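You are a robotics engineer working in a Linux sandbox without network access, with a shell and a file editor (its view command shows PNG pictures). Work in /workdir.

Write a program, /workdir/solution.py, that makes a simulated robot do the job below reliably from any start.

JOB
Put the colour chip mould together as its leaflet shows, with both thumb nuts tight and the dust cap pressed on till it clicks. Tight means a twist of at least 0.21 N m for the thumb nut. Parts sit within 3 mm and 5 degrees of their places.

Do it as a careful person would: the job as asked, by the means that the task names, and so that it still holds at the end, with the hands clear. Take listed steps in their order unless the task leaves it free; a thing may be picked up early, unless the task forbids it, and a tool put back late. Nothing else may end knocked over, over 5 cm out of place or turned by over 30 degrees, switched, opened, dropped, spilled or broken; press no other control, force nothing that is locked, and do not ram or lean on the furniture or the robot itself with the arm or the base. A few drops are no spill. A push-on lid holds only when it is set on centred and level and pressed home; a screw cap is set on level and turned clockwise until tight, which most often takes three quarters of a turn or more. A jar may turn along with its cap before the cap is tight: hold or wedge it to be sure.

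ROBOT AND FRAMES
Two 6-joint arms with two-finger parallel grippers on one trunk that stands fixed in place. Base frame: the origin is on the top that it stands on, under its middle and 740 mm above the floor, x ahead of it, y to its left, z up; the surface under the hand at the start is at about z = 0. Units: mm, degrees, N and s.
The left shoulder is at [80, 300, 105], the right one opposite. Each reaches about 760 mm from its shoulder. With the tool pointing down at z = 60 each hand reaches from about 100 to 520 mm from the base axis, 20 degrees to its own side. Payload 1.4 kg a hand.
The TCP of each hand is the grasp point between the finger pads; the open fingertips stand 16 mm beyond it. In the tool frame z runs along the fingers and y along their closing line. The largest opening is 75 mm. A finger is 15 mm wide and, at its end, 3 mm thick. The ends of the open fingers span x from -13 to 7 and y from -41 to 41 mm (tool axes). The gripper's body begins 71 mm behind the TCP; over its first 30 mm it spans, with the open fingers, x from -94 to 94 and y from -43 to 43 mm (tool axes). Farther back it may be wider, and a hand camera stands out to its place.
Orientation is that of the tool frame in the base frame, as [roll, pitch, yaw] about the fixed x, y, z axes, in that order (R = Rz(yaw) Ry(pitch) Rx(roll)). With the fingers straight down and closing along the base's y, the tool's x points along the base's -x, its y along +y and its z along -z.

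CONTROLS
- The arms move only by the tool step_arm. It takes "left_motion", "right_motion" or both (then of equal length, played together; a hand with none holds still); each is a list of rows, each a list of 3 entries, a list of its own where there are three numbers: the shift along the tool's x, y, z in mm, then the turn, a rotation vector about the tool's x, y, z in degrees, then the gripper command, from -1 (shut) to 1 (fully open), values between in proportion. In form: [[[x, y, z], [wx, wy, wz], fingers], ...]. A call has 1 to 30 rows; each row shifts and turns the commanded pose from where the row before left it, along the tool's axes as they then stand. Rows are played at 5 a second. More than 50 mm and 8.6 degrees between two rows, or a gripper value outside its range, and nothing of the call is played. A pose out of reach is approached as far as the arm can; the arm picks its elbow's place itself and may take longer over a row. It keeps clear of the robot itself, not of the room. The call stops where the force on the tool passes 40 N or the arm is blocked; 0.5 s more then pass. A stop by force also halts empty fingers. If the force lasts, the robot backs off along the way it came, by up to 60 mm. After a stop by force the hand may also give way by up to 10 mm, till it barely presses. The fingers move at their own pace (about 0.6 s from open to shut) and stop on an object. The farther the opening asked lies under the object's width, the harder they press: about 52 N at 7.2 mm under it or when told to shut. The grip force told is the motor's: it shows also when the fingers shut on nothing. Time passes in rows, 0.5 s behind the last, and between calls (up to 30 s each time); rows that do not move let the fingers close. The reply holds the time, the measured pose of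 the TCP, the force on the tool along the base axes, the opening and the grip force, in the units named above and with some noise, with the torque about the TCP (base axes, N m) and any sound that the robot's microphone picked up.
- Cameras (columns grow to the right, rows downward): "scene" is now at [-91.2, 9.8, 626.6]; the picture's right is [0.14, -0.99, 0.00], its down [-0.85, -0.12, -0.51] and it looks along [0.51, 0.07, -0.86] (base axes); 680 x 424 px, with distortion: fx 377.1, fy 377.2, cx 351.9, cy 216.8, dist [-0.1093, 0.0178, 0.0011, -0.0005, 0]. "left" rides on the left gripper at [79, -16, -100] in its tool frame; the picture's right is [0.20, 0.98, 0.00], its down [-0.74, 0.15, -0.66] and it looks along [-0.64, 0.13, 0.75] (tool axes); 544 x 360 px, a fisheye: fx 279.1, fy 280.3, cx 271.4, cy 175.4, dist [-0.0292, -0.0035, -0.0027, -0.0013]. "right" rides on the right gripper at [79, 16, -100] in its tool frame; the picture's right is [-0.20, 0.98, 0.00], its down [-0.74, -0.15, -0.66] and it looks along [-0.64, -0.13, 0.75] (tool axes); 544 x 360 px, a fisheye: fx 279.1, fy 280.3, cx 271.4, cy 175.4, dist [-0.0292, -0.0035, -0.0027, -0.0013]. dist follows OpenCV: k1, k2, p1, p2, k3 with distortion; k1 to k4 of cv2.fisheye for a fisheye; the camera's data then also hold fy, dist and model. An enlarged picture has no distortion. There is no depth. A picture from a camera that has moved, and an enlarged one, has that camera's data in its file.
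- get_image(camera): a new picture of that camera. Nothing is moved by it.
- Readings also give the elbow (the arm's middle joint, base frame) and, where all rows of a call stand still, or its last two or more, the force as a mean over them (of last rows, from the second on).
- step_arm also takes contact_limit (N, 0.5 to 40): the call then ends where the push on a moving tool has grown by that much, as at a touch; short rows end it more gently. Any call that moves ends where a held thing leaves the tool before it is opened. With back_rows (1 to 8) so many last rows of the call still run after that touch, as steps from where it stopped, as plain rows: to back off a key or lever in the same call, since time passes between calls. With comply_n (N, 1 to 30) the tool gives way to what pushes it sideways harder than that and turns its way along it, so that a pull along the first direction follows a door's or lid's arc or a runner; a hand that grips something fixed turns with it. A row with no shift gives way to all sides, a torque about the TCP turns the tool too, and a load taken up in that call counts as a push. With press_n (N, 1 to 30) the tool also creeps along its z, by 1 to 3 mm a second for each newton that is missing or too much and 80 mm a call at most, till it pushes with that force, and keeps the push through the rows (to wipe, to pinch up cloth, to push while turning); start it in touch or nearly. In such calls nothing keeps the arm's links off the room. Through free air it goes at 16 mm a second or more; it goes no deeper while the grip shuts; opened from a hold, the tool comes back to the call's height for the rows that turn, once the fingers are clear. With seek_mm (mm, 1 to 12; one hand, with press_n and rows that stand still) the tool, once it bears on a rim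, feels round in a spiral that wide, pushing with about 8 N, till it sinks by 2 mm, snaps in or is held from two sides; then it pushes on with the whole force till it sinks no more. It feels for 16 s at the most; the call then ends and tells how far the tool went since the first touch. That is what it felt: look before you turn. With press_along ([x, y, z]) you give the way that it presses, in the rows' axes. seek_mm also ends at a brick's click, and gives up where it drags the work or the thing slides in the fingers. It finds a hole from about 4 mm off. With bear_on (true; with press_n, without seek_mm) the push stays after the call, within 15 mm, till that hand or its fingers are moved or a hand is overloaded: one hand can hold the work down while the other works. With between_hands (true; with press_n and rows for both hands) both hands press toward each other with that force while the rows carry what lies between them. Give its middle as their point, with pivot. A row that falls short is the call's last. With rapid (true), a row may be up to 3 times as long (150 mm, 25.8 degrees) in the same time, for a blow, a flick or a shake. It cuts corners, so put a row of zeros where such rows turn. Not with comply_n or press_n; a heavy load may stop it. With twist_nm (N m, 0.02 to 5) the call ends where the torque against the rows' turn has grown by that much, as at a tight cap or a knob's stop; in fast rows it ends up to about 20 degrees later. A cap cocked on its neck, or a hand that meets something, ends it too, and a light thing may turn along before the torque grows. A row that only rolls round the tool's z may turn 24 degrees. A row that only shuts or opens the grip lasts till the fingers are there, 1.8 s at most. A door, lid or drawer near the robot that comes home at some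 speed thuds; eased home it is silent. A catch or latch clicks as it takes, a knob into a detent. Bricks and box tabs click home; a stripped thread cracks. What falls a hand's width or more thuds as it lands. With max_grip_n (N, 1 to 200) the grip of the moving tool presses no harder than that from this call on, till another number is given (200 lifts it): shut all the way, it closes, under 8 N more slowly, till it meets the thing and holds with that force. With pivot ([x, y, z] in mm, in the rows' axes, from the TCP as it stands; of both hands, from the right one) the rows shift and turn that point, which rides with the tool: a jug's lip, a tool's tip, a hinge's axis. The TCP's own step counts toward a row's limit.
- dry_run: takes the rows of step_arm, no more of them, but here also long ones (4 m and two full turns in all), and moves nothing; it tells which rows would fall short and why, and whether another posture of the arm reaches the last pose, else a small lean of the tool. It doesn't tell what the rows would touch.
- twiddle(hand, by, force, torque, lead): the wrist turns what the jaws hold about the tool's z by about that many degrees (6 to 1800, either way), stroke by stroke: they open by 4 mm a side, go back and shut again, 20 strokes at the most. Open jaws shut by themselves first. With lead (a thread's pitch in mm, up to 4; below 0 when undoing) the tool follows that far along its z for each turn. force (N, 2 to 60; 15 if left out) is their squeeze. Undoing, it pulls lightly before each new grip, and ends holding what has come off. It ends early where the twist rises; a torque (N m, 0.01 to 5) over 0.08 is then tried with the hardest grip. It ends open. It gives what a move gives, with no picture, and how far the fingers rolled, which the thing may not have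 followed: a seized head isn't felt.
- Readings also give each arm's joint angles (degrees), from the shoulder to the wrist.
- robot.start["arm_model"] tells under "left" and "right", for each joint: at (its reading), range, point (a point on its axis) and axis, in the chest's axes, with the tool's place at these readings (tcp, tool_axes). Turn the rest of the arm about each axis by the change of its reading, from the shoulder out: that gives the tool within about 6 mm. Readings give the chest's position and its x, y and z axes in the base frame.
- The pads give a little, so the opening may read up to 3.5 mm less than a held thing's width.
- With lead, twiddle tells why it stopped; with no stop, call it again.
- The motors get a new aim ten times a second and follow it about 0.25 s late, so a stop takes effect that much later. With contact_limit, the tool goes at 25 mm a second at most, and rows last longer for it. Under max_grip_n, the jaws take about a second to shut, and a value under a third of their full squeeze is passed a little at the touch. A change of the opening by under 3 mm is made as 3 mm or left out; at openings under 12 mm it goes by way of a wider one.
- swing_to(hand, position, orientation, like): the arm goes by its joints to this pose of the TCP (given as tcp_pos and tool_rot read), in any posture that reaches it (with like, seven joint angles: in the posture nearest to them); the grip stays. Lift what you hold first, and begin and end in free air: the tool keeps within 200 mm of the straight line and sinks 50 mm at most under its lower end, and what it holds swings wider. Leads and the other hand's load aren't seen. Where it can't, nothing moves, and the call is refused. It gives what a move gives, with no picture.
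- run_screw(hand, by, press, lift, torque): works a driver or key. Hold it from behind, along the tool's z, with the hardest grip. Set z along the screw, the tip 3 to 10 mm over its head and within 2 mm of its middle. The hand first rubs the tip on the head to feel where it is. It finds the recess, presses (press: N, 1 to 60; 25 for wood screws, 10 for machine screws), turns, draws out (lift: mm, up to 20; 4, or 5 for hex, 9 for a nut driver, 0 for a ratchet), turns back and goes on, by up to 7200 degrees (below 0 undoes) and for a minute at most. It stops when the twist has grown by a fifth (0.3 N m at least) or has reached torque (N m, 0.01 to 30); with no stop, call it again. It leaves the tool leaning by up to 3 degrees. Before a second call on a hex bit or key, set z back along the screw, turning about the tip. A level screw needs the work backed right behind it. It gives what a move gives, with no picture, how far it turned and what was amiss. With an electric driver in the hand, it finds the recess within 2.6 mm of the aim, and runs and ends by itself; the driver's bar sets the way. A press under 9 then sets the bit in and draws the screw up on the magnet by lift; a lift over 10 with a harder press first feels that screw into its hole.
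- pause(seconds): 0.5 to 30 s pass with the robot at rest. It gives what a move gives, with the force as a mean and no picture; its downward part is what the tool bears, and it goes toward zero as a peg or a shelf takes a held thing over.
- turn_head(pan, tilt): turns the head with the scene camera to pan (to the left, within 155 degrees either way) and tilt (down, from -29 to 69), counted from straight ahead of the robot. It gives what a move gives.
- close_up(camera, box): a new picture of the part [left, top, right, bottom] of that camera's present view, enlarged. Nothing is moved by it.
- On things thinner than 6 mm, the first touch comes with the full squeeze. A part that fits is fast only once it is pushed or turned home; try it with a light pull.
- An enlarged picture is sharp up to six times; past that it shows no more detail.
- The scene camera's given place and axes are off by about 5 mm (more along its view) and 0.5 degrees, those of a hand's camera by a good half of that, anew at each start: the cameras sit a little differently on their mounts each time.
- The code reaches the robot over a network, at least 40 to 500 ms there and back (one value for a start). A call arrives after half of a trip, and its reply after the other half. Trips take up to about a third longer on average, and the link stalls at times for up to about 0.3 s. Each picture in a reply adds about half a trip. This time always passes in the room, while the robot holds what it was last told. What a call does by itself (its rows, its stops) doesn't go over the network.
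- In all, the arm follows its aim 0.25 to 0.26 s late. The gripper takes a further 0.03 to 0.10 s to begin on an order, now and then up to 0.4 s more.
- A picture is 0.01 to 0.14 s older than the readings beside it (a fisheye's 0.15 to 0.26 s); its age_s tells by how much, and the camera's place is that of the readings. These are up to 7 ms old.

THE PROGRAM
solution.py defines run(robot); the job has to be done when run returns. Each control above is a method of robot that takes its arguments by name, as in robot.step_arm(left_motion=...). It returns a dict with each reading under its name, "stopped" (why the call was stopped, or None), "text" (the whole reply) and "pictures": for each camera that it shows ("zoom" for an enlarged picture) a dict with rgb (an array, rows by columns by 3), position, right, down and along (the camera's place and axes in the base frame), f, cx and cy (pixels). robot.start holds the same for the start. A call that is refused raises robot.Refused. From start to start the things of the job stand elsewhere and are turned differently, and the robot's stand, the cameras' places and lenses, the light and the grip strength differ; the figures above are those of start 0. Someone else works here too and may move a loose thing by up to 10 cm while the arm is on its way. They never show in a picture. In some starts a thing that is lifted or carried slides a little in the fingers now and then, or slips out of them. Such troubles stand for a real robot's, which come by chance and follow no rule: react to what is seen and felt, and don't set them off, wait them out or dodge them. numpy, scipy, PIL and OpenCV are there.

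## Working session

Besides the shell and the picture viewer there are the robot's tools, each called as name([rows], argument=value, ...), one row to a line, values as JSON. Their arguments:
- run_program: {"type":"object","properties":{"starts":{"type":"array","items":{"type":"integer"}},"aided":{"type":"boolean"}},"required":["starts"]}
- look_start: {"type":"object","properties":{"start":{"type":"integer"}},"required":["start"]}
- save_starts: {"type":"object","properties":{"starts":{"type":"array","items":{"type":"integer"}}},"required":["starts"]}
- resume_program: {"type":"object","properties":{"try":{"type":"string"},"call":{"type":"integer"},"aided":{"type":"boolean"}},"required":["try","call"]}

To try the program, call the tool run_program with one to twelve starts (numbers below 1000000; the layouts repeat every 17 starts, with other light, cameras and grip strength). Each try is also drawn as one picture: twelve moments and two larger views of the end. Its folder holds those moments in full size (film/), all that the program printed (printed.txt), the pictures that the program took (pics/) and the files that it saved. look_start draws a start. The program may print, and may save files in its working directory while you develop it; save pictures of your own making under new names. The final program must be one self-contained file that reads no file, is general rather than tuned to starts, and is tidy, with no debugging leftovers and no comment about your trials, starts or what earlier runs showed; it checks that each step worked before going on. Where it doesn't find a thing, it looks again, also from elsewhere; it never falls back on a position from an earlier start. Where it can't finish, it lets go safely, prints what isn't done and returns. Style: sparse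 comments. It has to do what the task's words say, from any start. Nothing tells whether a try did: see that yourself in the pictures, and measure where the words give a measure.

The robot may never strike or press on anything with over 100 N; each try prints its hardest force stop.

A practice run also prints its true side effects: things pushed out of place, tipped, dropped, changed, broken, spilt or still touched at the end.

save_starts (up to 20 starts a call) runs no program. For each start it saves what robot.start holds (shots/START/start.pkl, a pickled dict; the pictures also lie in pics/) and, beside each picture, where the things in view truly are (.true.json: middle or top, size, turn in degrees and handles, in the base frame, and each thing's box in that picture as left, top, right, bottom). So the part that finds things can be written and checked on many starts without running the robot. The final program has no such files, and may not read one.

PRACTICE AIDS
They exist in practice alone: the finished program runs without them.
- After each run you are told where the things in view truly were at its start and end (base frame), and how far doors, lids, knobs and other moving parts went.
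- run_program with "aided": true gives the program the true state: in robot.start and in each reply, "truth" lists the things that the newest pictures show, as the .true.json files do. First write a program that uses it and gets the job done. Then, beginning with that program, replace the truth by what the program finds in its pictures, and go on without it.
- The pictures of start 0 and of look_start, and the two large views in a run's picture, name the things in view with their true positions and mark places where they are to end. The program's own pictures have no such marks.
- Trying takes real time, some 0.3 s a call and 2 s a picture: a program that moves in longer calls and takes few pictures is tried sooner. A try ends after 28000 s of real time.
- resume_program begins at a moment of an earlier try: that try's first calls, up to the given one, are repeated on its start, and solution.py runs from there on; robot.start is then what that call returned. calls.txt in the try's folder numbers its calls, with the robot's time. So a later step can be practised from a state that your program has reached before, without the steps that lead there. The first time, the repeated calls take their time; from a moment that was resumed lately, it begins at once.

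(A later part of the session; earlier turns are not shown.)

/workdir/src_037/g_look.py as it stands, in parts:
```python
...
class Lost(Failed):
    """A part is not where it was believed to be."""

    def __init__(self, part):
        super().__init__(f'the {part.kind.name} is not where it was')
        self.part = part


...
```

run_program(starts=[155,156,159,160,162,163,165,167], aided=true)

```text
start 155: the program ran to its end; ended at 1427 s after 939 calls; force stops 0; side effects: none; picture: runs/039_start155/film.png
truly, at the start (base frame, mm): mould bolster middle [245.0, 115.0, 42.0], turned -90.0 degrees; cavity insert middle [87.0, 110.0, 13.0], turned 114.0 degrees; guide pin middle [452.0, 297.0, 29.0], turned -168.0 degrees; core pin middle [472.0, 335.0, 15.0], turned -9.0 degrees; guide pin middle [431.0, 390.0, 29.0], turned -164.0 degrees; core pin middle [444.0, 161.0, 23.0], turned 126.0 degrees; runner block middle [273.0, 337.0, 21.0], turned -54.0 degrees; top plate middle [390.0, 95.0, 23.0], turned -90.0 degrees; sprue bush middle [175.0, -83.0, 25.0], turned 0.0 degrees; locating ring middle [330.0, -89.0, 14.0], turned -10.0 degrees; dust cap middle [301.0, -162.0, 16.0], turned 113.0 degrees; thumb nut middle [156.0, 27.0, 10.0], turned 110.0 degrees; thumb nut middle [474.0, -150.0, 12.0], turned -78.0 degrees; folded orange t-shirt middle [281.0, -328.0, 31.0], turned -89.0 degrees; folded orange t-shirt middle [279.0, -336.0, 10.0], turned -91.0 degrees; blue kit board middle [315.0, 115.0, 12.0], turned -90.0 degrees
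truly, at the end (base frame, mm): mould bolster middle [245.0, 115.0, 42.0], turned -90.0 degrees; cavity insert middle [246.0, 144.0, 31.0], turned 90.0 degrees; guide pin middle [262.0, 173.0, 39.0], turned 103.0 degrees; core pin middle [235.0, 153.0, 42.0], turned -60.0 degrees; cavity insert middle [246.0, 87.0, 31.0], turned -90.0 degrees; guide pin middle [230.0, 57.0, 39.0], turned 127.0 degrees; core pin middle [257.0, 78.0, 42.0], turned 118.0 degrees; runner block middle [245.0, 115.0, 31.0], turned -90.0 degrees; top plate middle [246.0, 116.0, 51.0], turned -90.0 degrees; locating ring middle [247.0, 116.0, 63.0], turned -2.0 degrees; dust cap middle [246.0, 115.0, 79.0], turned 142.0 degrees; thumb nut middle [245.0, 35.0, 67.0], turned -92.0 degrees; thumb nut middle [246.0, 195.0, 67.0], turned 54.0 degrees; folded orange t-shirt middle [281.0, -328.0, 31.0], turned -89.0 degrees; folded orange t-shirt middle [279.0, -336.0, 10.0], turned -91.0 degrees; orange t-shirt middle [353.0, 564.0, 32.0], its own corners (two of the hem, then the upper outer ends) [[393.0, 517.0, 2.0], [353.0, 581.0, 1.0], [372.0, 675.0, 7.0], [422.0, 595.0, 13.0]], the middle of its top edge [374.0, 684.0, 4.0], 19% lying open
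The mould is together, its nuts are tight and the cap has clicked.

start 156: the program crashed; ended at 1597 s after 1029 calls; force stops 0; side effects: none; picture: runs/039_start156/film.png
truly, at the start (base frame, mm): mould bolster middle [146.0, 131.0, 40.0], turned -87.0 degrees; cavity insert middle [256.0, 157.0, 21.0], turned 105.0 degrees; guide pin middle [447.0, 168.0, 29.0], turned 105.0 degrees; core pin middle [448.0, 246.0, 23.0], turned -121.0 degrees; cavity insert middle [154.0, 288.0, 19.0], turned -31.0 degrees; guide pin middle [451.0, 139.0, 29.0], turned -62.0 degrees; core pin middle [486.0, -138.0, 12.0], turned -46.0 degrees; runner block middle [335.0, 312.0, 21.0], turned -177.0 degrees; top plate middle [390.0, -5.0, 23.0], turned -90.0 degrees; sprue bush middle [384.0, -264.0, 25.0], turned -136.0 degrees; locating ring middle [321.0, -260.0, 14.0], turned -174.0 degrees; dust cap middle [157.0, -280.0, 13.0], turned 10.0 degrees; thumb nut middle [461.0, -230.0, 17.0], turned 57.0 degrees; thumb nut middle [231.0, -268.0, 17.0], turned -32.0 degrees; orange t-shirt middle [353.0, 464.0, 32.0], its own corners (two of the hem, then the upper outer ends) [[393.0, 417.0, 2.0], [353.0, 481.0, 1.0], [372.0, 575.0, 7.0], [422.0, 495.0, 13.0]], the middle of its top edge [374.0, 584.0, 4.0], 19% lying open; folded orange t-shirt middle [281.0, -428.0, 31.0], turned -89.0 degrees
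truly, at the end (base frame, mm): mould bolster middle [146.0, 131.0, 40.0], turned -87.0 degrees; cavity insert middle [149.0, 102.0, 29.0], turned -87.0 degrees; guide pin middle [447.0, 168.0, 29.0], turned 105.0 degrees; core pin middle [158.0, 94.0, 42.0], turned -130.0 degrees; cavity insert middle [146.0, 159.0, 29.0], turned 93.0 degrees; guide pin middle [451.0, 139.0, 29.0], turned -62.0 degrees; core pin middle [481.0, -135.0, 5.0], turned -98.0 degrees; runner block middle [147.0, 130.0, 29.0], turned -87.0 degrees; top plate middle [390.0, -5.0, 23.0], turned -90.0 degrees; sprue bush middle [384.0, -264.0, 25.0], turned -136.0 degrees; locating ring middle [321.0, -260.0, 14.0], turned -174.0 degrees; dust cap middle [157.0, -280.0, 13.0], turned 9.0 degrees; thumb nut middle [461.0, -230.0, 17.0], turned 57.0 degrees; thumb nut middle [231.0, -268.0, 17.0], turned -32.0 degrees; folded orange t-shirt middle [281.0, -428.0, 31.0], turned -89.0 degrees; mould leaflet middle [593.0, 16.0, 133.0], turned -90.0 degrees
too many troubles

start 159: the program ran to its end; ended at 1292 s after 816 calls; force stops 0; side effects: none; picture: runs/039_start159/film.png
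truly, at the start (base frame, mm): mould bolster middle [245.0, -185.0, 42.0], turned -90.0 degrees; cavity insert middle [323.0, 9.0, 21.0], turned -9.0 degrees; guide pin middle [428.0, 121.0, 29.0], turned 162.0 degrees; core pin middle [473.0, 46.0, 15.0], turned -2.0 degrees; cavity insert middle [353.0, 81.0, 21.0], turned -127.0 degrees; guide pin middle [444.0, -248.0, 29.0], turned -80.0 degrees; core pin middle [437.0, -78.0, 23.0], turned -14.0 degrees; runner block middle [104.0, 14.0, 13.0], turned 148.0 degrees; top plate middle [390.0, -205.0, 23.0], turned -90.0 degrees; sprue bush middle [270.0, -446.0, 25.0], turned 142.0 degrees; locating ring middle [402.0, -409.0, 14.0], turned 85.0 degrees; dust cap middle [337.0, -468.0, 16.0], turned 25.0 degrees; thumb nut middle [179.0, -409.0, 17.0], turned 160.0 degrees; thumb nut middle [166.0, -358.0, 17.0], turned 135.0 degrees; orange t-shirt middle [353.0, 264.0, 32.0], its own corners (two of the hem, then the upper outer ends) [[393.0, 217.0, 2.0], [353.0, 281.0, 1.0], [372.0, 375.0, 7.0], [422.0, 295.0, 13.0]], the middle of its top edge [374.0, 384.0, 4.0], 19% lying open; folded orange t-shirt middle [281.0, -628.0, 31.0], turned -89.0 degrees
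truly, at the end (base frame, mm): mould bolster middle [244.0, -185.0, 42.0], turned -90.0 degrees; cavity insert middle [244.0, -156.0, 31.0], turned 90.0 degrees; guide pin middle [260.0, -126.0, 39.0], turned 102.0 degrees; core pin middle [233.0, -147.0, 42.0], turned -28.0 degrees; cavity insert middle [244.0, -212.0, 31.0], turned -90.0 degrees; guide pin middle [228.0, -242.0, 39.0], turned -1.0 degrees; core pin middle [254.0, -221.0, 42.0], turned -84.0 degrees; top plate middle [244.0, -184.0, 51.0], turned -90.0 degrees; locating ring middle [243.0, -183.0, 63.0], turned 105.0 degrees; dust cap middle [243.0, -183.0, 78.0], turned 84.0 degrees; thumb nut middle [244.0, -105.0, 67.0], turned 26.0 degrees; thumb nut middle [244.0, -265.0, 67.0], turned 61.0 degrees; orange t-shirt middle [353.0, 264.0, 32.0], its own corners (two of the hem, then the upper outer ends) [[393.0, 217.0, 2.0], [353.0, 281.0, 1.0], [372.0, 375.0, 7.0], [422.0, 295.0, 13.0]], the middle of its top edge [374.0, 384.0, 4.0], 19% lying open; folded orange t-shirt middle [281.0, -628.0, 31.0], turned -89.0 degrees; folded orange t-shirt middle [279.0, -636.0, 10.0], turned -91.0 degrees; air compressor power switch middle [615.0, 466.0, 43.0], turned to -0.0 degrees (shut 0.0, open 50.0)
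truly, parts that move: air compressor power switch turns from 0 (shut) to 50 (open) degrees: -0 at the start, -0 to -0 on the way, -0 at the end
The mould is together, its nuts are tight and the cap has clicked.

start 160: the program ran to its end; ended at 1885 s after 1037 calls; force stops 0; side effects: none; picture: runs/039_start160/film.png
truly, at the start (base frame, mm): mould bolster middle [245.0, -85.0, 42.0], turned -90.0 degrees; cavity insert middle [80.0, -52.0, 13.0], turned 140.0 degrees; guide pin middle [444.0, -30.0, 29.0], turned 99.0 degrees; core pin middle [457.0, 148.0, 23.0], turned 41.0 degrees; cavity insert middle [152.0, 22.0, 18.0], turned 46.0 degrees; guide pin middle [486.0, 175.0, 6.0], turned -90.0 degrees; core pin middle [473.0, -178.0, 15.0], turned -80.0 degrees; runner block middle [264.0, 154.0, 21.0], turned -73.0 degrees; top plate middle [390.0, -105.0, 23.0], turned -90.0 degrees; sprue bush middle [454.0, -234.0, 25.0], turned -95.0 degrees; locating ring middle [259.0, -372.0, 14.0], turned 79.0 degrees; thumb nut middle [453.0, -421.0, 14.0], turned 178.0 degrees; thumb nut middle [174.0, -153.0, 17.0], turned -55.0 degrees; orange t-shirt middle [353.0, 364.0, 32.0], its own corners (two of the hem, then the upper outer ends) [[393.0, 317.0, 2.0], [353.0, 381.0, 1.0], [372.0, 475.0, 7.0], [422.0, 395.0, 13.0]], the middle of its top edge [374.0, 484.0, 4.0], 19% lying open; blue kit board middle [315.0, -85.0, 12.0], turned -90.0 degrees; mould leaflet middle [590.0, -102.0, 133.0], turned -90.0 degrees
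truly, at the end (base frame, mm): mould bolster middle [245.0, -85.0, 42.0], turned -90.0 degrees; guide pin middle [229.0, -143.0, 39.0], turned 163.0 degrees; core pin middle [235.0, -48.0, 43.0], turned 52.0 degrees; guide pin middle [261.0, -27.0, 39.0], turned -16.0 degrees; core pin middle [257.0, -122.0, 42.0], turned -106.0 degrees; runner block middle [245.0, -85.0, 31.0], turned -90.0 degrees; top plate middle [245.0, -85.0, 51.0], turned -90.0 degrees; locating ring middle [244.0, -86.0, 63.0], turned 116.0 degrees; dust cap middle [245.0, -86.0, 78.0], turned 138.0 degrees; thumb nut middle [245.0, -5.0, 67.0], turned -168.0 degrees; thumb nut middle [245.0, -165.0, 67.0], turned 128.0 degrees; orange t-shirt middle [353.0, 364.0, 32.0], its own corners (two of the hem, then the upper outer ends) [[393.0, 317.0, 2.0], [353.0, 381.0, 1.0], [372.0, 475.0, 7.0], [422.0, 395.0, 13.0]], the middle of its top edge [374.0, 484.0, 4.0], 19% lying open; folded orange t-shirt middle [281.0, -528.0, 31.0], turned -89.0 degrees; folded orange t-shirt middle [279.0, -536.0, 10.0], turned -91.0 degrees; air compressor power switch middle [615.0, 566.0, 43.0], turned to -0.0 degrees (shut 0.0, open 50.0)
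truly, parts that move: air compressor power switch turns from 0 (shut) to 50 (open) degrees: -0 at the start, -0 to -0 on the way, -0 at the end
The mould is together, its nuts are tight and the cap has clicked.

start 162: the program ran to its end; ended at 1426 s after 919 calls; force stops 0; side effects: none; picture: runs/039_start162/film.png
truly, at the start (base frame, mm): mould bolster middle [245.0, -85.0, 42.0], turned -90.0 degrees; cavity insert middle [185.0, 115.0, 21.0], turned 137.0 degrees; guide pin middle [451.0, 115.0, 29.0], turned 145.0 degrees; core pin middle [445.0, 0.0, 23.0], turned 109.0 degrees; cavity insert middle [150.0, -26.0, 18.0], turned 108.0 degrees; guide pin middle [458.0, 73.0, 29.0], turned 30.0 degrees; core pin middle [423.0, 185.0, 23.0], turned 126.0 degrees; runner block middle [199.0, 261.0, 10.0], turned -35.0 degrees; top plate middle [390.0, -105.0, 23.0], turned -90.0 degrees; locating ring middle [158.0, -165.0, 12.0], turned -88.0 degrees; dust cap middle [382.0, -380.0, 16.0], turned -8.0 degrees; thumb nut middle [179.0, -224.0, 17.0], turned 79.0 degrees; thumb nut middle [156.0, -316.0, 10.0], turned -63.0 degrees; orange t-shirt middle [353.0, 364.0, 32.0], its own corners (two of the hem, then the upper outer ends) [[393.0, 317.0, 2.0], [353.0, 381.0, 1.0], [372.0, 475.0, 7.0], [422.0, 395.0, 13.0]], the middle of its top edge [374.0, 484.0, 4.0], 19% lying open; blue kit board middle [315.0, -85.0, 12.0], turned -90.0 degrees; mould leaflet middle [582.0, -92.0, 133.0], turned -91.0 degrees
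truly, at the end (base frame, mm): mould bolster middle [244.0, -85.0, 42.0], turned -90.0 degrees; cavity insert middle [244.0, -56.0, 31.0], turned 90.0 degrees; guide pin middle [260.0, -27.0, 39.0], turned 103.0 degrees; core pin middle [255.0, -122.0, 42.0], turned 91.0 degrees; cavity insert middle [244.0, -112.0, 31.0], turned -90.0 degrees; guide pin middle [228.0, -143.0, 39.0], turned -3.0 degrees; core pin middle [233.0, -47.0, 43.0], turned 126.0 degrees; runner block middle [244.0, -84.0, 31.0], turned 90.0 degrees; top plate middle [244.0, -85.0, 51.0], turned -90.0 degrees; locating ring middle [245.0, -84.0, 63.0], turned -133.0 degrees; dust cap middle [245.0, -84.0, 79.0], turned 91.0 degrees; thumb nut middle [244.0, -5.0, 67.0], turned -70.0 degrees; thumb nut middle [244.0, -165.0, 67.0], turned 59.0 degrees; orange t-shirt middle [353.0, 364.0, 32.0], its own corners (two of the hem, then the upper outer ends) [[393.0, 317.0, 2.0], [353.0, 381.0, 1.0], [372.0, 475.0, 7.0], [422.0, 395.0, 13.0]], the middle of its top edge [374.0, 484.0, 4.0], 19% lying open; folded orange t-shirt middle [281.0, -528.0, 31.0], turned -89.0 degrees; folded orange t-shirt middle [279.0, -536.0, 10.0], turned -91.0 degrees
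The mould is together, its nuts are tight and the cap has clicked.

start 163: the program ran to its end; ended at 1678 s after 1032 calls; force stops 0; side effects: none; picture: runs/039_start163/film.png
truly, at the start (base frame, mm): mould bolster middle [244.0, 28.0, 42.0], turned -90.0 degrees; guide pin middle [487.0, 268.0, 6.0], turned 95.0 degrees; core pin middle [168.0, -35.0, 23.0], turned 71.0 degrees; cavity insert middle [332.0, 288.0, 21.0], turned -166.0 degrees; guide pin middle [473.0, 300.0, 21.0], turned 126.0 degrees; core pin middle [187.0, -64.0, 23.0], turned 18.0 degrees; runner block middle [280.0, 257.0, 21.0], turned 16.0 degrees; top plate middle [389.0, 7.0, 23.0], turned -90.0 degrees; sprue bush middle [435.0, -119.0, 25.0], turned 166.0 degrees; locating ring middle [356.0, -234.0, 14.0], turned 8.0 degrees; dust cap middle [195.0, -217.0, 16.0], turned -108.0 degrees; thumb nut middle [446.0, -164.0, 17.0], turned -103.0 degrees; thumb nut middle [289.0, -241.0, 17.0], turned -34.0 degrees; orange t-shirt middle [353.0, 464.0, 32.0], its own corners (two of the hem, then the upper outer ends) [[393.0, 417.0, 2.0], [353.0, 481.0, 1.0], [372.0, 575.0, 7.0], [422.0, 495.0, 13.0]], the middle of its top edge [374.0, 584.0, 4.0], 19% lying open; folded orange t-shirt middle [281.0, -428.0, 31.0], turned -89.0 degrees; folded orange t-shirt middle [279.0, -436.0, 10.0], turned -91.0 degrees
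truly, at the end (base frame, mm): mould bolster middle [244.0, 29.0, 42.0], turned -91.0 degrees; cavity insert middle [244.0, 1.0, 31.0], turned -90.0 degrees; guide pin middle [227.0, -28.0, 39.0], turned 99.0 degrees; core pin middle [233.0, 67.0, 43.0], turned 132.0 degrees; cavity insert middle [244.0, 57.0, 31.0], turned 89.0 degrees; guide pin middle [260.0, 87.0, 39.0], turned 39.0 degrees; core pin middle [254.0, -8.0, 42.0], turned -10.0 degrees; runner block middle [244.0, 29.0, 31.0], turned -90.0 degrees; top plate middle [244.0, 30.0, 51.0], turned -90.0 degrees; locating ring middle [245.0, 31.0, 63.0], turned 58.0 degrees; dust cap middle [244.0, 30.0, 78.0], turned -136.0 degrees; thumb nut middle [245.0, 109.0, 67.0], turned -28.0 degrees; thumb nut middle [243.0, -51.0, 67.0], turned -62.0 degrees; folded orange t-shirt middle [281.0, -428.0, 31.0], turned -89.0 degrees; orange t-shirt middle [354.0, 464.0, 32.0], its own corners (two of the hem, then the upper outer ends) [[393.0, 417.0, 2.0], [353.0, 481.0, 1.0], [372.0, 575.0, 6.0], [422.0, 494.0, 13.0]], the middle of its top edge [375.0, 583.0, 3.0], 19% lying open; folded orange t-shirt middle [279.0, -436.0, 10.0], turned -91.0 degrees
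The mould is together, its nuts are tight and the cap has clicked.

start 165: the program ran to its end; ended at 1510 s after 966 calls; force stops 0; side effects: none; picture: runs/039_start165/film.png
truly, at the start (base frame, mm): mould bolster middle [245.0, 15.0, 42.0], turned -90.0 degrees; cavity insert middle [190.0, 209.0, 21.0], turned 89.0 degrees; guide pin middle [427.0, 290.0, 29.0], turned 134.0 degrees; core pin middle [480.0, 254.0, 5.0], turned 90.0 degrees; cavity insert middle [158.0, 318.0, 19.0], turned 171.0 degrees; guide pin middle [473.0, 307.0, 21.0], turned -180.0 degrees; core pin middle [449.0, 51.0, 23.0], turned 0.0 degrees; runner block middle [264.0, 282.0, 21.0], turned 27.0 degrees; top plate middle [390.0, -5.0, 23.0], turned -90.0 degrees; sprue bush middle [167.0, -193.0, 25.0], turned 7.0 degrees; locating ring middle [437.0, -226.0, 14.0], turned -5.0 degrees; dust cap middle [380.0, -216.0, 16.0], turned -173.0 degrees; thumb nut middle [173.0, -112.0, 17.0], turned -58.0 degrees; thumb nut middle [275.0, -263.0, 17.0], turned -54.0 degrees; orange t-shirt middle [353.0, 464.0, 32.0], its own corners (two of the hem, then the upper outer ends) [[393.0, 417.0, 2.0], [353.0, 481.0, 1.0], [372.0, 575.0, 7.0], [422.0, 495.0, 13.0]], the middle of its top edge [374.0, 584.0, 4.0], 19% lying open; folded orange t-shirt middle [281.0, -428.0, 31.0], turned -89.0 degrees
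truly, at the end (base frame, mm): mould bolster middle [245.0, 16.0, 42.0], turned -90.0 degrees; cavity insert middle [245.0, 45.0, 31.0], turned 90.0 degrees; guide pin middle [229.0, -42.0, 39.0], turned 86.0 degrees; core pin middle [257.0, -21.0, 42.0], turned -9.0 degrees; cavity insert middle [245.0, -12.0, 31.0], turned -90.0 degrees; guide pin middle [261.0, 74.0, 39.0], turned 94.0 degrees; core pin middle [234.0, 54.0, 43.0], turned 28.0 degrees; runner block middle [245.0, 17.0, 31.0], turned 90.0 degrees; top plate middle [245.0, 16.0, 51.0], turned -90.0 degrees; locating ring middle [245.0, 16.0, 63.0], turned 87.0 degrees; dust cap middle [245.0, 16.0, 78.0], turned -130.0 degrees; thumb nut middle [245.0, 96.0, 67.0], turned 19.0 degrees; thumb nut middle [245.0, -64.0, 67.0], turned -32.0 degrees; orange t-shirt middle [353.0, 464.0, 32.0], its own corners (two of the hem, then the upper outer ends) [[393.0, 417.0, 2.0], [353.0, 481.0, 1.0], [372.0, 575.0, 7.0], [422.0, 495.0, 13.0]], the middle of its top edge [374.0, 584.0, 4.0], 19% lying open; folded orange t-shirt middle [281.0, -428.0, 31.0], turned -89.0 degrees; folded orange t-shirt middle [279.0, -436.0, 10.0], turned -91.0 degrees
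The mould is together, its nuts are tight and the cap has clicked.

start 167: the program ran to its end; ended at 2223 s after 1388 calls; force stops 0; side effects: none; picture: runs/039_start167/film.png
truly, at the start (base frame, mm): mould bolster middle [245.0, 15.0, 42.0], turned -90.0 degrees; cavity insert middle [327.0, 312.0, 21.0], turned -179.0 degrees; guide pin middle [426.0, 128.0, 29.0], turned 27.0 degrees; core pin middle [461.0, 320.0, 23.0], turned 162.0 degrees; cavity insert middle [189.0, 328.0, 21.0], turned -129.0 degrees; guide pin middle [440.0, 287.0, 29.0], turned -55.0 degrees; core pin middle [479.0, 118.0, 5.0], turned -123.0 degrees; runner block middle [152.0, 107.0, 18.0], turned -120.0 degrees; top plate middle [390.0, -5.0, 23.0], turned -90.0 degrees; sprue bush middle [459.0, -267.0, 25.0], turned 70.0 degrees; locating ring middle [450.0, -198.0, 14.0], turned 14.0 degrees; dust cap middle [338.0, -249.0, 16.0], turned -114.0 degrees; thumb nut middle [168.0, -243.0, 17.0], turned -60.0 degrees; thumb nut middle [257.0, -176.0, 17.0], turned -173.0 degrees; orange t-shirt middle [353.0, 464.0, 32.0], its own corners (two of the hem, then the upper outer ends) [[393.0, 417.0, 2.0], [353.0, 481.0, 1.0], [372.0, 575.0, 7.0], [422.0, 495.0, 13.0]], the middle of its top edge [374.0, 584.0, 4.0], 19% lying open; folded orange t-shirt middle [281.0, -428.0, 31.0], turned -89.0 degrees
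truly, at the end (base frame, mm): mould bolster middle [245.0, 16.0, 42.0], turned -91.0 degrees; cavity insert middle [244.0, -12.0, 31.0], turned -90.0 degrees; guide pin middle [229.0, -41.0, 39.0], turned -2.0 degrees; core pin middle [234.0, 54.0, 42.0], turned 133.0 degrees; cavity insert middle [245.0, 45.0, 31.0], turned 90.0 degrees; guide pin middle [261.0, 74.0, 39.0], turned -146.0 degrees; core pin middle [255.0, -21.0, 42.0], turned 89.0 degrees; top plate middle [245.0, 17.0, 51.0], turned -90.0 degrees; locating ring middle [246.0, 18.0, 63.0], turned 64.0 degrees; dust cap middle [246.0, 17.0, 78.0], turned -68.0 degrees; thumb nut middle [244.0, -64.0, 67.0], turned 8.0 degrees; thumb nut middle [245.0, 96.0, 67.0], turned -34.0 degrees; orange t-shirt middle [354.0, 465.0, 32.0], its own corners (two of the hem, then the upper outer ends) [[393.0, 417.0, 2.0], [353.0, 481.0, 1.0], [372.0, 575.0, 7.0], [422.0, 494.0, 13.0]], the middle of its top edge [374.0, 584.0, 3.0], 19% lying open; folded orange t-shirt middle [281.0, -428.0, 31.0], turned -89.0 degrees; folded orange t-shirt middle [279.0, -436.0, 10.0], turned -91.0 degrees; air compressor power switch middle [615.0, 666.0, 43.0], turned to -0.0 degrees (shut 0.0, open 50.0)
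truly, parts that move: air compressor power switch turns from 0 (shut) to 50 (open) degrees: -0 at the start, -0 to -0 on the way, -0 at the end
The mould is together, its nuts are tight and the cap has clicked.
```

```bash
cd /workdir; for f in runs/039*/log.txt; do echo "== $f"; grep -E "SURVEY|TROUBLE|NOT SEATED|PRESS|END" $f | sed -E 's/the commanded pose is now the measured one//; s/ is not where it was/ LOST/; s/stopped in row [0-9]+ \([a-z]+ hand\)://; s/'"'"'//g' | cut -c1-135; done
```

```text
== runs/039_start155/log.txt
  347 SURVEY missing [cavity insert] off [ 6.7 -1.7  0. ]
 1216 TROUBLE the left arm was stopped:  the arm was blocked (hand on something outside);  call 448 in [install, take, go, reach, trace
 2628 PRESS True [ 0.   0.6 18.2]
 2628 END None cpu 193 clock 1412.9 calls 932
== runs/039_start156/log.txt
  327 SURVEY missing [] off [5.5 2.3 0.8]
  411 TROUBLE the runner block LOST call 89 in [install, approach, inspect]
  836 TROUBLE the left arm was stopped:  the held thing left the tool;  call 291 in [install, take, go, reach, trace, trace, follow]
 1096 TROUBLE the core pin LOST call 405 in [install, take]
 1119 TROUBLE the core pin LOST call 412 in [install, approach, inspect]
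 1213 TROUBLE the core pin LOST call 453 in [install, approach]
 1298 TROUBLE the core pin LOST call 495 in [install, approach]
 1382 TROUBLE the core pin LOST call 533 in [install, approach, inspect]
 1453 TROUBLE the core pin LOST call 575 in [install, approach]
 1508 TROUBLE the core pin LOST call 607 in [install, approach, inspect]
 1555 TROUBLE the core pin LOST call 637 in [install, approach, inspect]
 1614 TROUBLE the core pin LOST call 669 in [install, approach, inspect]
 1772 TROUBLE the core pin LOST call 731 in [install, approach, inspect]
 1923 TROUBLE the core pin LOST call 788 in [install, approach, inspect]
 2006 TROUBLE the core pin LOST call 828 in [install, approach, inspect]
 2184 TROUBLE the core pin LOST call 907 in [install, approach]
 2329 TROUBLE the core pin LOST call 964 in [install, approach, inspect]
 2468 END too many troubles cpu 494
== runs/039_start159/log.txt
  359 SURVEY missing [thumb nut] off [ 4.8 -2.6  0. ]
 1059 TROUBLE the thumb nut LOST call 376 in [install, approach, inspect]
 1299 NOT SEATED thumb nut [  0.  -0.   0.  -0.  -0. 165.] clock 667.8 call 479
 2481 PRESS True [-0.1 -0.2 17.1]
 2481 END None cpu 225 clock 544.6 calls 810
== runs/039_start160/log.txt
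  375 SURVEY missing [dust cap] off [12.5 -5.7  0. ]
 2648 TROUBLE the sprue bush has slid too far in the fingers call 875 in [install, insert]
 2891 PRESS True [ 0.1 -0.1 17.5]
 2891 END None cpu 203 clock 1046.2 calls 1030
== runs/039_start162/log.txt
  297 SURVEY missing [] off [ 4.9 -0.7  0. ]
 2388 TROUBLE the locating ring LOST call 822 in [install, take]
 2516 PRESS True [-0.4  0.4 17.9]
 2516 END None cpu 188 clock 573.5 calls 912
== runs/039_start163/log.txt
  361 SURVEY missing [cavity insert] off [ 4.2  1.2 -0. ]
  544 TROUBLE the left arm was stopped:  the held thing left the tool;  call 149 in [install, insert, travel, reach, trace, trace, foll
 1808 TROUBLE the left arm was stopped:  the held thing left the tool;  call 425 in [install, put_down, travel, reach, trace, trace, fo
 3498 PRESS True [-0.2  0.9 18.9]
 3498 END None cpu 213 clock 1660.8 calls 1025
== runs/039_start165/log.txt
  387 SURVEY missing [] off [ 7.  -0.4  0. ] FALSE guide pin [424.9 283.9  40.6]
 1124 TROUBLE the left arm was stopped:  the held thing left the tool;  call 417 in [install, take, go, reach, trace, trace, follow]
 2673 PRESS True [-0.3 -0.8 19. ]
 2673 END None cpu 273 clock 1493.8 calls 959
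== runs/039_start167/log.txt
  353 SURVEY missing [core pin] off [-0.5 -5.3  0. ]
  450 TROUBLE the runner block LOST call 98 in [install, approach, inspect]
  596 TROUBLE the left arm was stopped:  the held thing left the tool;  call 176 in [install, insert, travel, reach, trace, trace, foll
  778 TROUBLE the left arm does not get to its goal call 207 in [install, insert, travel, reach]
 1326 TROUBLE the core pin LOST call 427 in [install, approach, inspect]
 1413 TROUBLE the core pin LOST call 473 in [install, approach]
 1474 TROUBLE the core pin LOST call 511 in [install, approach, inspect]
 1562 TROUBLE the core pin LOST call 545 in [install, approach, inspect]
 1766 TROUBLE the core pin LOST call 592 in [install, approach, inspect]
 1845 TROUBLE the core pin LOST call 629 in [install, approach, inspect]
 1982 TROUBLE the left arm was stopped:  the held thing left the tool;  call 699 in [install, take, go, reach, trace, trace, follow]
 2427 TROUBLE the right arm was stopped:  the held thing left the tool;  call 914 in [install, take, go, reach, trace, trace, follow]
 3843 PRESS True [ 0.7  0.1 18. ]
 3843 END None cpu 342 clock 1989.8 calls 1381
```

```bash
cd /workdir && awk '$1>=1040 && $1<=1460' runs/039_start156/log.txt | grep -v "  go \|grip \|top plate\|bolster" | cut -c1-170 | head -70
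```

```text
 1053 plan core pin right cost 75.3 from [ 486.3 -134.5   22.7] z [ 3.2 -0.3 -9.5] to [ 273.9 -100.3   26.7] z [ 3.3 -1.9 -9.2] seat None [22, 22]
 1061   o98 core pin score 0.92 seen 62 sur 6 d [-5.8 -7.1 -8.7] [-0.   3.6 -0.3] at [ 487.7 -142.3    1.9] TRUE [ 486 -138   12] t54 y-46.0
 1062   o99 polish core pin 0.92 [ 487.5 -142.2    1.9] axis [-8.1  0.6 -5.9] TRUE [ 486 -138   12] t54 y-46.0
 1062   o100 core pin score 0.92 seen 62 sur 0 d [ 0.  -0.  -0.1] [0. 0. 0.] at [ 487.6 -142.3    1.9] TRUE [ 486 -138   12] t54 y-46.0
 1076 plan core pin right cost 74.5 from [ 484.5 -141.9   17.3] z [ 4.7 -0.4 -8.8] to [212.5 -36.2  25.9] z [ 0.7 -1.1 -9.9] seat None [22, 22]
 1082   o101 core pin score 0.94 seen 53 sur 5 d [-0.7  0.9  1.2] [-0.1 -1.1  0.2] at [ 486.  -141.1    4. ] TRUE [ 486 -138   12] t54 y-46.0
 1096 TROUBLE the core pin is not where it was call 405 in ['install', 'take']
 1114 plan core pin right cost 82.1 from [ 482.7 -140.8   18.6] z [ 4.9 -0.4 -8.7] to [212.5 -36.3  25.9] z [ 0.7 -1.1 -9.9] seat None [22, 22]
 1118   o102 core pin score 0.71 seen 34 sur 51 d [-4.3  1.4 -9.5] [ 1.7 12.1 -1.5] at [ 480.8 -139.6   -5.4] TRUE [ 481 -135    5] t90 y-98.0
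 1119   o103 polish core pin 0.88 [ 482.8 -140.1   -5. ] axis [-9.9  0.8 -1.4] TRUE [ 481 -135    5] t90 y-98.0
 1119 TROUBLE the core pin is not where it was call 412 in ['install', 'approach', 'inspect']
 1161   o104 core pin score 0.98 seen 46 sur 6 d [ 20.9  -5.3 -26.8] [ 0.4  2.8 -0.3] at [ 508.2 -136.9  -20.5] TRUE [ 481 -135    5] t90 y-98.0
 1161 scan core pin 12 [[487.0, -132.0, 3.0]]
 1163 plan NONE core pin [ 487.  -132.3    3.1] [ 9.9 -1.3  0.6]
 1177   o105 core pin score 0.86 seen 47 sur 7 d [ -1.7  -3.4 -13.2] [-0.4 -0.9 -1.9] at [ 485.3 -135.6  -10.1] TRUE [ 481 -135    5] t90 y-98.0
 1177   o106 polish core pin 0.86 [ 485.3 -135.6  -10.1] axis [ 9.8 -1.6  0.8] TRUE [ 481 -135    5] t90 y-98.0
 1177   o107 core pin score 0.85 seen 48 sur 2 d [ 0.7  0.3 -1.1] [-0.1 -1.5 -0.7] at [ 486.  -135.4  -11.3] TRUE [ 481 -135    5] t90 y-98.0
 1179 plan NONE core pin [ 482.9 -136.4   -6.8] [ 9.8 -1.7  1. ]
 1186   o108 core pin score 0.84 seen 58 sur 6 d [ 0.2  2.3 -3.5] [0.7 4.4 0.8] at [ 483.2 -134.1  -10.3] TRUE [ 481 -135    5] t90 y-98.0
 1186   o109 polish core pin 0.91 [ 481.7 -134.6   -9. ] axis [ 9.9 -1.3 -0.1] TRUE [ 481 -135    5] t90 y-98.0
 1186   o110 core pin score 0.91 seen 56 sur 2 d [ 0.2  0.3 -0.6] [ 0.  -0.  -0.5] at [ 481.8 -134.3   -9.5] TRUE [ 481 -135    5] t90 y-98.0
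 1187 plan NONE core pin [ 480.7 -136.6   -5. ] [-9.9  1.4  0. ]
 1196   o111 core pin score 0.86 seen 51 sur 3 d [ 6.8 -4.8 -5.3] [ 0.3  2.1 -0.2] at [ 487.5 -141.5  -10.3] TRUE [ 481 -135    5] t90 y-98.0
 1196   o112 polish core pin 0.86 [ 487.5 -141.5  -10.3] axis [-9.9  1.4  0.4] TRUE [ 481 -135    5] t90 y-98.0
 1196   o113 core pin score 0.84 seen 51 sur 2 d [-0.2 -0.1 -0.7] [-0.  -0.4  0.4] at [ 487.4 -141.6  -10.9] TRUE [ 481 -135    5] t90 y-98.0
 1198 plan NONE core pin [ 484.6 -140.7   -7.2] [-9.9  1.3 -0. ]
 1204   o114 core pin score 0.82 seen 43 sur 2 d [ 2.1  4.9 -5.3] [0.3 2.  0.2] at [ 486.7 -135.8  -12.5] TRUE [ 481 -135    5] t90 y-98.0
 1205   o115 polish core pin 0.84 [ 487.5 -135.3  -14.1] axis [ 9.8 -1.7  0.7] TRUE [ 481 -135    5] t90 y-98.0
 1205   o116 core pin score 0.84 seen 45 sur 1 d [ 0.9  0.3 -1.2] [ 0.2  0.9 -0.1] at [ 488.4 -135.   -15.3] TRUE [ 481 -135    5] t90 y-98.0
 1206 plan NONE core pin [ 485.7 -136.1  -11.2] [ 9.8 -1.8  0.6]
 1211   o117 core pin score 0.84 seen 45 sur 0 d [ 2.4  1.4 -4.3] [-0.3 -1.4  0. ] at [ 488.1 -134.6  -15.5] TRUE [ 481 -135    5] t90 y-98.0
 1211   o118 polish core pin 0.86 [ 487.7 -135.3  -13.4] axis [-9.8  0.9  1.5] TRUE [ 481 -135    5] t90 y-98.0
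 1211   o119 core pin score 0.86 seen 43 sur 1 d [ 0.5  0.1 -0.6] [0.1 0.4 0.1] at [ 488.1 -135.2  -14. ] TRUE [ 481 -135    5] t90 y-98.0
 1213 plan NONE core pin [ 485.7 -136.1  -10.2] [-9.8  0.9  1.6]
 1213 TROUBLE the core pin is not where it was call 453 in ['install', 'approach']
 1252   o120 core pin score 0.98 seen 47 sur 7 d [ 23.4  -5.6 -26.7] [ 0.6  4.2 -0.6] at [ 508.6 -136.5  -20.1] TRUE [ 481 -135    5] t90 y-98.0
 1252 scan core pin 13 [[487.0, -132.0, 4.0]]
 1253 plan NONE core pin [ 487.2 -131.8    3.7] [ 9.9 -1.3  0.6]
 1266   o121 core pin score 0.84 seen 46 sur 12 d [ -0.5  -3.3 -17.2] [-0.2  0.1 -1.7] at [ 486.8 -135.1  -13.5] TRUE [ 481 -135    5] t90 y-98.0
 1266   o122 polish core pin 0.84 [ 487.5 -134.8  -14.7] axis [-9.8  1.7 -0.8] TRUE [ 481 -135    5] t90 y-98.0
 1266   o123 core pin score 0.83 seen 46 sur 2 d [ 0.7  0.2 -1. ] [ 0.1 -0.  -0.3] at [ 488.2 -134.5  -15.7] TRUE [ 481 -135    5] t90 y-98.0
 1267 plan NONE core pin [ 485.1 -135.7  -10.8] [ 9.8 -1.7  0.8]
 1273   o124 core pin score 0.71 seen 62 sur 5 d [ 1.   2.5 -2.6] [ 0.2  1.  -0.4] at [ 486.1 -133.2  -13.4] TRUE [ 481 -135    5] t90 y-98.0
 1274   o125 polish core pin 0.92 [ 482.7 -133.7  -11.7] axis [ 9.9 -1.3 -0.2] TRUE [ 481 -135    5] t90 y-98.0
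 1274   o126 core pin score 0.91 seen 56 sur 2 d [ 0.2  0.3 -0.5] [ 0.   0.  -0.7] at [ 482.9 -133.4  -12.2] TRUE [ 481 -135    5] t90 y-98.0
 1275 plan NONE core pin [ 481.8 -135.8   -7.5] [-9.9  1.4  0. ]
 1283   o127 core pin score 0.86 seen 50 sur 4 d [ 7.1 -5.  -5.1] [0.4 2.5 0.1] at [ 488.9 -140.9  -12.6] TRUE [ 481 -135    5] t90 y-98.0
 1283   o128 polish core pin 0.87 [ 490.4 -141.2  -13.8] axis [-8.2  0.1 -5.7] TRUE [ 481 -135    5] t90 y-98.0
 1283   o129 core pin score 0.90 seen 50 sur 8 d [-1.3 -0.  -1.2] [ 1.3  9.5 -1.5] at [ 489.1 -141.3  -15. ] TRUE [ 481 -135    5] t90 y-98.0
 1284 plan NONE core pin [ 487.1 -140.5  -10.4] [ 9.  -0.5  4.2]
 1291   o130 core pin score 0.74 seen 44 sur 28 d [ 0.8  5.6 -4.3] [ 4.4  1.1 -9.6] at [ 487.9 -134.9  -14.8] TRUE [ 481 -135    5] t90 y-98.0
 1291   o131 polish core pin 0.86 [ 488.9 -134.8  -15. ] axis [-9.8  0.9  1.5] TRUE [ 481 -135    5] t90 y-98.0
 1291   o132 core pin score 0.86 seen 42 sur 1 d [ 0.3  0.1 -0.4] [0.1 0.4 0.1] at [ 489.2 -134.7  -15.4] TRUE [ 481 -135    5] t90 y-98.0
 1292 plan NONE core pin [ 486.8 -135.7  -11.7] [-9.8  0.9  1.6]
 1296   o133 core pin score 0.86 seen 42 sur 0 d [ 2.2  1.5 -3.8] [0.  0.1 0.1] at [ 489.1 -134.2  -15.5] TRUE [ 481 -135    5] t90 y-98.0
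 1297   o134 polish core pin 0.86 [ 489.1 -134.2  -15.5] axis [-9.8  0.9  1.6] TRUE [ 481 -135    5] t90 y-98.0
 1297   o135 core pin score 0.86 seen 42 sur 1 d [ 0.1  0.  -0.1] [ 0.   0.1 -0. ] at [ 489.2 -134.2  -15.7] TRUE [ 481 -135    5] t90 y-98.0
 1298 plan NONE core pin [ 487.  -135.1  -12.2] [-9.8  0.9  1.6]
 1298 TROUBLE the core pin is not where it was call 495 in ['install', 'approach']
 1337   o136 core pin score 0.66 seen 96 sur 1 d [-5.9 -2.4  6.2] [-1.8 -0.  -2. ] at [494.6 214.1  12.7] TRUE [ 481 -135    5] t90 y-98.0
 1337 scan core pin 12 [[500.0, 216.0, 7.0]]
 1339 plan NONE core pin [499.8 216.    7.1] [-1.1  9.9  0.9]
 1351   o137 core pin score 0.51 seen 98 sur 4 d [-7.6  1.2  5.2] [ 2.   0.3 -0.6] at [492.2 217.1  12.3] TRUE [ 481 -135    5] t90 y-98.0
 1352   o138 polish core pin 0.64 [506.1 205.7   6.7] axis [-0.2 10.   0.1] TRUE [ 481 -135    5] t90 y-98.0
 1352   o139 core pin score 0.67 seen 57 sur 0 d [-0.8  0.2  1.2] [-0.   0.  -0.3] at [506.5 205.5   6.1] TRUE [ 481 -135    5] t90 y-98.0
 1354 plan NONE core pin [507.6 205.3   4.9] [-0.2 10.  -0. ]
 1361   o140 core pin score 0.70 seen 59 sur 5 d [-1.6  6.1  1.8] [-0.2 -0.1  0.1] at [505.9 211.4   6.7] TRUE [ 481 -135    5] t90 y-98.0
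 1361   o141 polish core pin 0.70 [506.1 211.6   6.3] axis [-0.1 10.  -0.2] TRUE [ 481 -135    5] t90 y-98.0
 1361   o142 core pin score 0.72 seen 56 sur 0 d [-0.6 -0.4  1.2] [-0.   0.   0.5] at [506.2 211.7   6.1] TRUE [ 481 -135    5] t90 y-98.0
 1363 plan NONE core pin [507.  212.2   4.9] [  0.2 -10.    0. ]
```

```bash
cd /workdir && cat src/f_plan.py
```

```text
# ---------------------------------------------------------------- planning

class Move:
    """One pick and place: the tool stands at part.T @ take, then at goal @ leave."""

    def __init__(self, arm, take, width, opening, goal, leave, seat, cost):
        self.arm, self.take, self.width, self.opening = arm, take, width, opening
        self.goal, self.leave, self.seat, self.cost = goal, leave, seat, cost


class Planner:
    """Finds the cheapest chain of grips that brings a part to a seat, by way of free spots if need be."""
    HOVER = 45.0
    REGRIP = 14.0

    def __init__(self, arms, room):
        self.arms, self.room = arms, room
        self.spurned = []   # arms and tool poses that have led to trouble
        self.refusals = 0

    def clearance(self, shape, T, limit, apart=(), table=True):
        limit = min(limit, apply(T, shape.points)[:, 2].min()) if table else limit
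        for thing in self.room():
            if thing not in apart:
                limit = gap(shape, T, thing.shape, thing.T, limit)
        return limit

    def own_cost(self, arm, tool):
        """What the hand's nearness to its upper arm and to the stand costs at this pose and above it."""
        hand, free = hand_shape(50, arm.side), 40
        for T in (tool, drawn_back(tool, self.HOVER)):
            shoulder, elbow = arm.chain.frames(arm.joints(T))[1][1:3]
            for shape, place in ((UPPER_ARM, pose(shoulder, swing(UP, elbow - shoulder))), (STAND.shape, np.eye(4))):
                free = gap(hand, T, shape, arm.footing(arm.belief.x) @ place, free)
        return (40 - free) ** 2 / 150 if free > -42 else np.inf

    def allowed(self, arm, tool, *more):
        """Whether the robot would take the hand to this pose and on to more; near itself it is asked."""
        cost = max(self.own_cost(arm, T) for T in (tool, *more))
        legs = self.legs(arm, drawn_back(tool, self.HOVER), 12, 25)
        around = [pose(p) @ tool for p in ring(0, 0, -2, 4, 4)]
        return cost == 0 or np.isfinite(cost) and arm.can(legs, *around, *more)

    @staticmethod
    def alike(tools, T, within):
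        """Which of the poses lie within so many mm and degrees of T."""
        cosine = ((tools[..., :3, :3] * T[:3, :3]).sum((-2, -1)) - 1) / 2
        return (cosine > np.cos(np.radians(within))) & (norm(tools[..., :3, 3] - T[:3, 3], axis=-1) < within)

    def rough_costs(self, arm, tools, floor):
        """What reach, lean and nearness to the floor cost at these tool poses."""
        q = arm.joints(tools)
        slack = np.minimum(arm.chain.slack(q), arm.chain.slack(arm.joints(raised(tools, self.HOVER))) + 2)
        over = tools[:, 2, 3] - floor + np.min([(tools[:, 2, :3] @ solid.points.T).min(1)
                                                for solid in hand_shape(10, arm.side).solids], 0)
        wrist = (tools[:, :3, 3] + tools[:, :3, :3] @ arm.chain.wrist)[:, :2]
        foot = arm.chain.point[0, :2]
        along = np.clip(((wrist - foot) @ -foot) / ((wrist - foot) ** 2).sum(1), 0, 1)
        clear = ((norm(foot + along[:, None] * (wrist - foot), axis=1) > 85) & (norm(wrist - foot, axis=1) > 110)
                 & (norm(wrist - foot * (1, -1), axis=1) > 170) & (slack > 3) & (over > 0.6))
        lean = np.degrees(np.arccos(np.clip(-tools[:, 2, 2], -1, 1)))
        cost = (lean / 25) ** 2 + 25 / np.maximum(slack, 3) + 2.5 / np.maximum(over, 0.6)
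        for T in (T for other, T in self.spurned if other is arm):
            cost += 8 * self.alike(tools, T, 22)
        return np.where(clear, cost + 6 * np.abs(tools[:, 2, 1]) + 0.004 * np.abs(q[:, 5]), np.inf)

    def room_cost(self, arm, tool, width, part):
        """What the things around cost at this tool pose, and the opening that fits between them."""
        best = np.inf, 0
        steady = [thing for thing in self.room() if thing.parent or thing.kind not in PARTS]
        for spare, extra in ((12, 0), (7, 1.5), (4.5, 4)):
            opening = min(75, round(width + spare))
            hand = hand_shape(opening, arm.side)
            if extra < best[0] and self.clearance(hand, tool, 1, [part]) > 0.4:
                near = 6 - self.clearance(hand, raised(tool, 5), 6, [part])
                crowded = 8 - self.clearance(hand, tool, 8, [part, *steady], False)
                best = min(best, (extra + near ** 2 / 3 + crowded ** 2 / 2, opening))
        return best[0] + self.own_cost(arm, tool), best[1]

    def plan(self, part, seats, rests):
        """The first move toward a seat, if there is a way; seats and rests are poses."""
        kind = part.kind
        states = np.array([part.T, *seats, *rests])
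        is_seat = (np.arange(len(states)) > 0) & (np.arange(len(states)) <= len(seats))
        poses, count = states[:, None] @ kind.alike, len(kind.grips)
        cost = self.cost_table(kind, poses, is_seat)
        table, openings, cleared, self.refusals = cost.min(1), {}, set(), 0
        for _ in range(4000):
            route, total = self.cheapest(table, is_seat)
            if not route or self.refusals > 80:
                break
            steps = [(s, cost[s, :, w].argmin(), w) for s, w in route]
            fresh = [step for step in steps if step not in openings]
            for s, a, w in fresh or [step for step in steps if step not in cleared][:1]:
                arm, tool = self.arms[w // count], poses[s, a] @ kind.grips[w % count]
                if fresh:
                    extra, openings[s, a, w] = self.room_cost(arm, tool, kind.widths[w % count], part)
                    cost[s, a, w] += extra
                elif self.allowed(arm, tool):
                    cleared.add((s, a, w))
                else:
                    self.refusals += 1
                    cost[s, :, w - w % count:][:, :count] += 5 * self.alike(poses[s, :, None] @ kind.grips, tool, 10)
                    cost[s, a, w] = np.inf
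                table[s] = cost[s].min(0)
            if cleared.issuperset(steps):
                (_, a, w), (s, b, _) = steps[:2]
                grip = kind.grips[w % count]
                return Move(self.arms[w // count], kind.alike[a] @ grip, kind.widths[w % count],
                            [openings[step] for step in steps[:2]], states[s], kind.alike[b] @ grip,
                            s - 1 if is_seat[s] else None, total)

    def cost_table(self, kind, poses, is_seat):
        """Rough costs by state, by turn that leaves the part alike, and by arm and grip."""
        up = np.where(is_seat[:, None, None], kind.alike[:, 2, :3], poses[..., 2, :3])
        down, level = -up @ kind.grips[:, :3, 2].T, np.abs(up @ kind.grips[:, :3, 1].T)
        least = np.cos(np.radians(np.where(is_seat, 16, 62)))[:, None, None]
        s, a, g = np.nonzero((down > least) & (level < (0.14 if kind.turned else 0.6)))
        tools = poses[s, a] @ kind.grips[g]
        floors = np.array([kind.bottom(T) - 7 * (kind is PLATE) for T in poses[:, 0]])
        tipped = np.abs(up[:, 0]).max(1) < 0.99
        cost = np.full((*poses.shape[:2], 2 * len(kind.grips)), np.inf, np.float32)
        for i, arm in enumerate(self.arms):
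            change = np.minimum(0.02 * np.abs(arm.joints(tools) - arm.q).max(1), 2) * (s == 0)
            cost[s, a, i * len(kind.grips) + g] = (self.rough_costs(arm, tools, floors[s]) + kind.flaws[g] / 2 + change
                                                   + 25 * (1 - down[s, a, g]) * is_seat[s] + 3 * tipped[s])
        return cost

    def cheapest(self, table, is_seat):
        """The cheapest route from state 0 as (state, way of gripping) pairs, and its cost."""
        to_go, rounds = np.where(is_seat, 0, np.inf), []
        for _ in range(5):
            ends = table + to_go[:, None]
            ends[0] = np.inf
            end = ends.argmin(0)
            costs = table + ends.min(0) + self.REGRIP
            way = costs.argmin(1)
            to_go = np.where(is_seat, 0, costs.min(1))
            rounds.append((way, end))
        route, state = [], 0
        while np.isfinite(to_go[0]) and not is_seat[state]:
            way, end = rounds.pop()
            route += [(state, way[state]), (end[way[state]], way[state])]
            state = route[-1][0]
        return route, to_go[0]

    def path(self, arm, goal, least_lift=0):
        """The lowest way to the goal that keeps clear of the room and of the robot, else the nearest to that."""
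        load = arm.load

        def room(T):
            free = self.clearance(arm.shape, T, 18, [load])
            if load:
                free = self.clearance(load.shape, T @ load.local, free, [load])
                free = gap(load.shape, T @ load.local, STAND.shape, np.eye(4), free)
            return free

        need, tight = min(room(arm.T), room(goal)) - 1, []
        for lift, unfold in ((0, 0), (4, 0), (8, 0), (12, 0), (17, 0), (8, 12), (23, 0), (12, 25), (30, 0), (20, 35)):
            if lift >= least_lift:
                legs = self.legs(arm, goal, lift, unfold)
                lack = max(0, need - min(room(T) for T in sum(legs, [])))
                if not lack and arm.can(legs):
                    return legs
                tight.append((lack, legs))
        tight.sort(key=lambda way: way[0])
        return next((legs for lack, legs in tight if 0 < lack < 10 and arm.can(legs)), tight[0][1])

    def legs(self, arm, goal, lift, unfold):
        """Legs of tool poses to the goal, with the shoulder tipped back and the elbow opened on the way."""
        start, end = arm.joints(arm.T), arm.joints(goal)
        stops = [q - (0, lift, np.clip(q[2] - 100, 0, unfold), 0, 0, 0) for q in (start, end)] if lift else []
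        return [self.leg(arm, a, b) for a, b in zip([start, *stops], [*stops, end])]

    @staticmethod
    def leg(arm, a, b):
        far = norm(np.diff([arm.tool(q)[:3, 3] for q in np.linspace(a, b, 5)], axis=0), axis=1).sum()
        n = int(max(far / 18, np.abs(b - a).max() / 4.5)) + 2
        return [arm.tool(a + (b - a) * (1 - np.cos(np.pi * i / n)) / 2) for i in range(1, n + 1)]
```

```bash
cd /workdir && cat show.py; python3 show.py 039_start156 99 101 104 106 109 112; grep "CAL" runs/039_start156/log.txt | cut -c1-260
```

```text
import sys,glob
from dev import *
d=sorted(glob.glob('runs/%s*'%sys.argv[1]))[-1]
ims=[cv2.imread('%s/o%03d.jpg'%(d,int(n)))[:,:,::-1] for n in sys.argv[2:]]
n=len(ims);cols=min(n,4 if n>6 or n==4 else 3)
montage(ims,'v/a.png',cols,scale=min(1,1700/(cols*max(i.shape[1] for i in ims))))
  354 CAL left [-0.8 -0.1 -0.2  1.2 -0.1 -0.9 -0.  -0.1  0.  -0.   0.   0.   0.   0.1  0.   0.7  0.6  0.6  2.9 -1.6 -0.8 -0.1 -0.6  0.   0.5 -1.7  0.8 -0.1 -0.6 -0. ]
  388 CAL right [-1.   0.5  0.1  1.4 -0.2 -0.4  0.1  0.   0.   0.  -0.1 -0.   0.   0.   0.   0.7  0.5  0.6  2.9  1.3  1.4 -0.   0.  -0.  -0.4 -2.6  6.6 -0.3  0.7  0.3]
```

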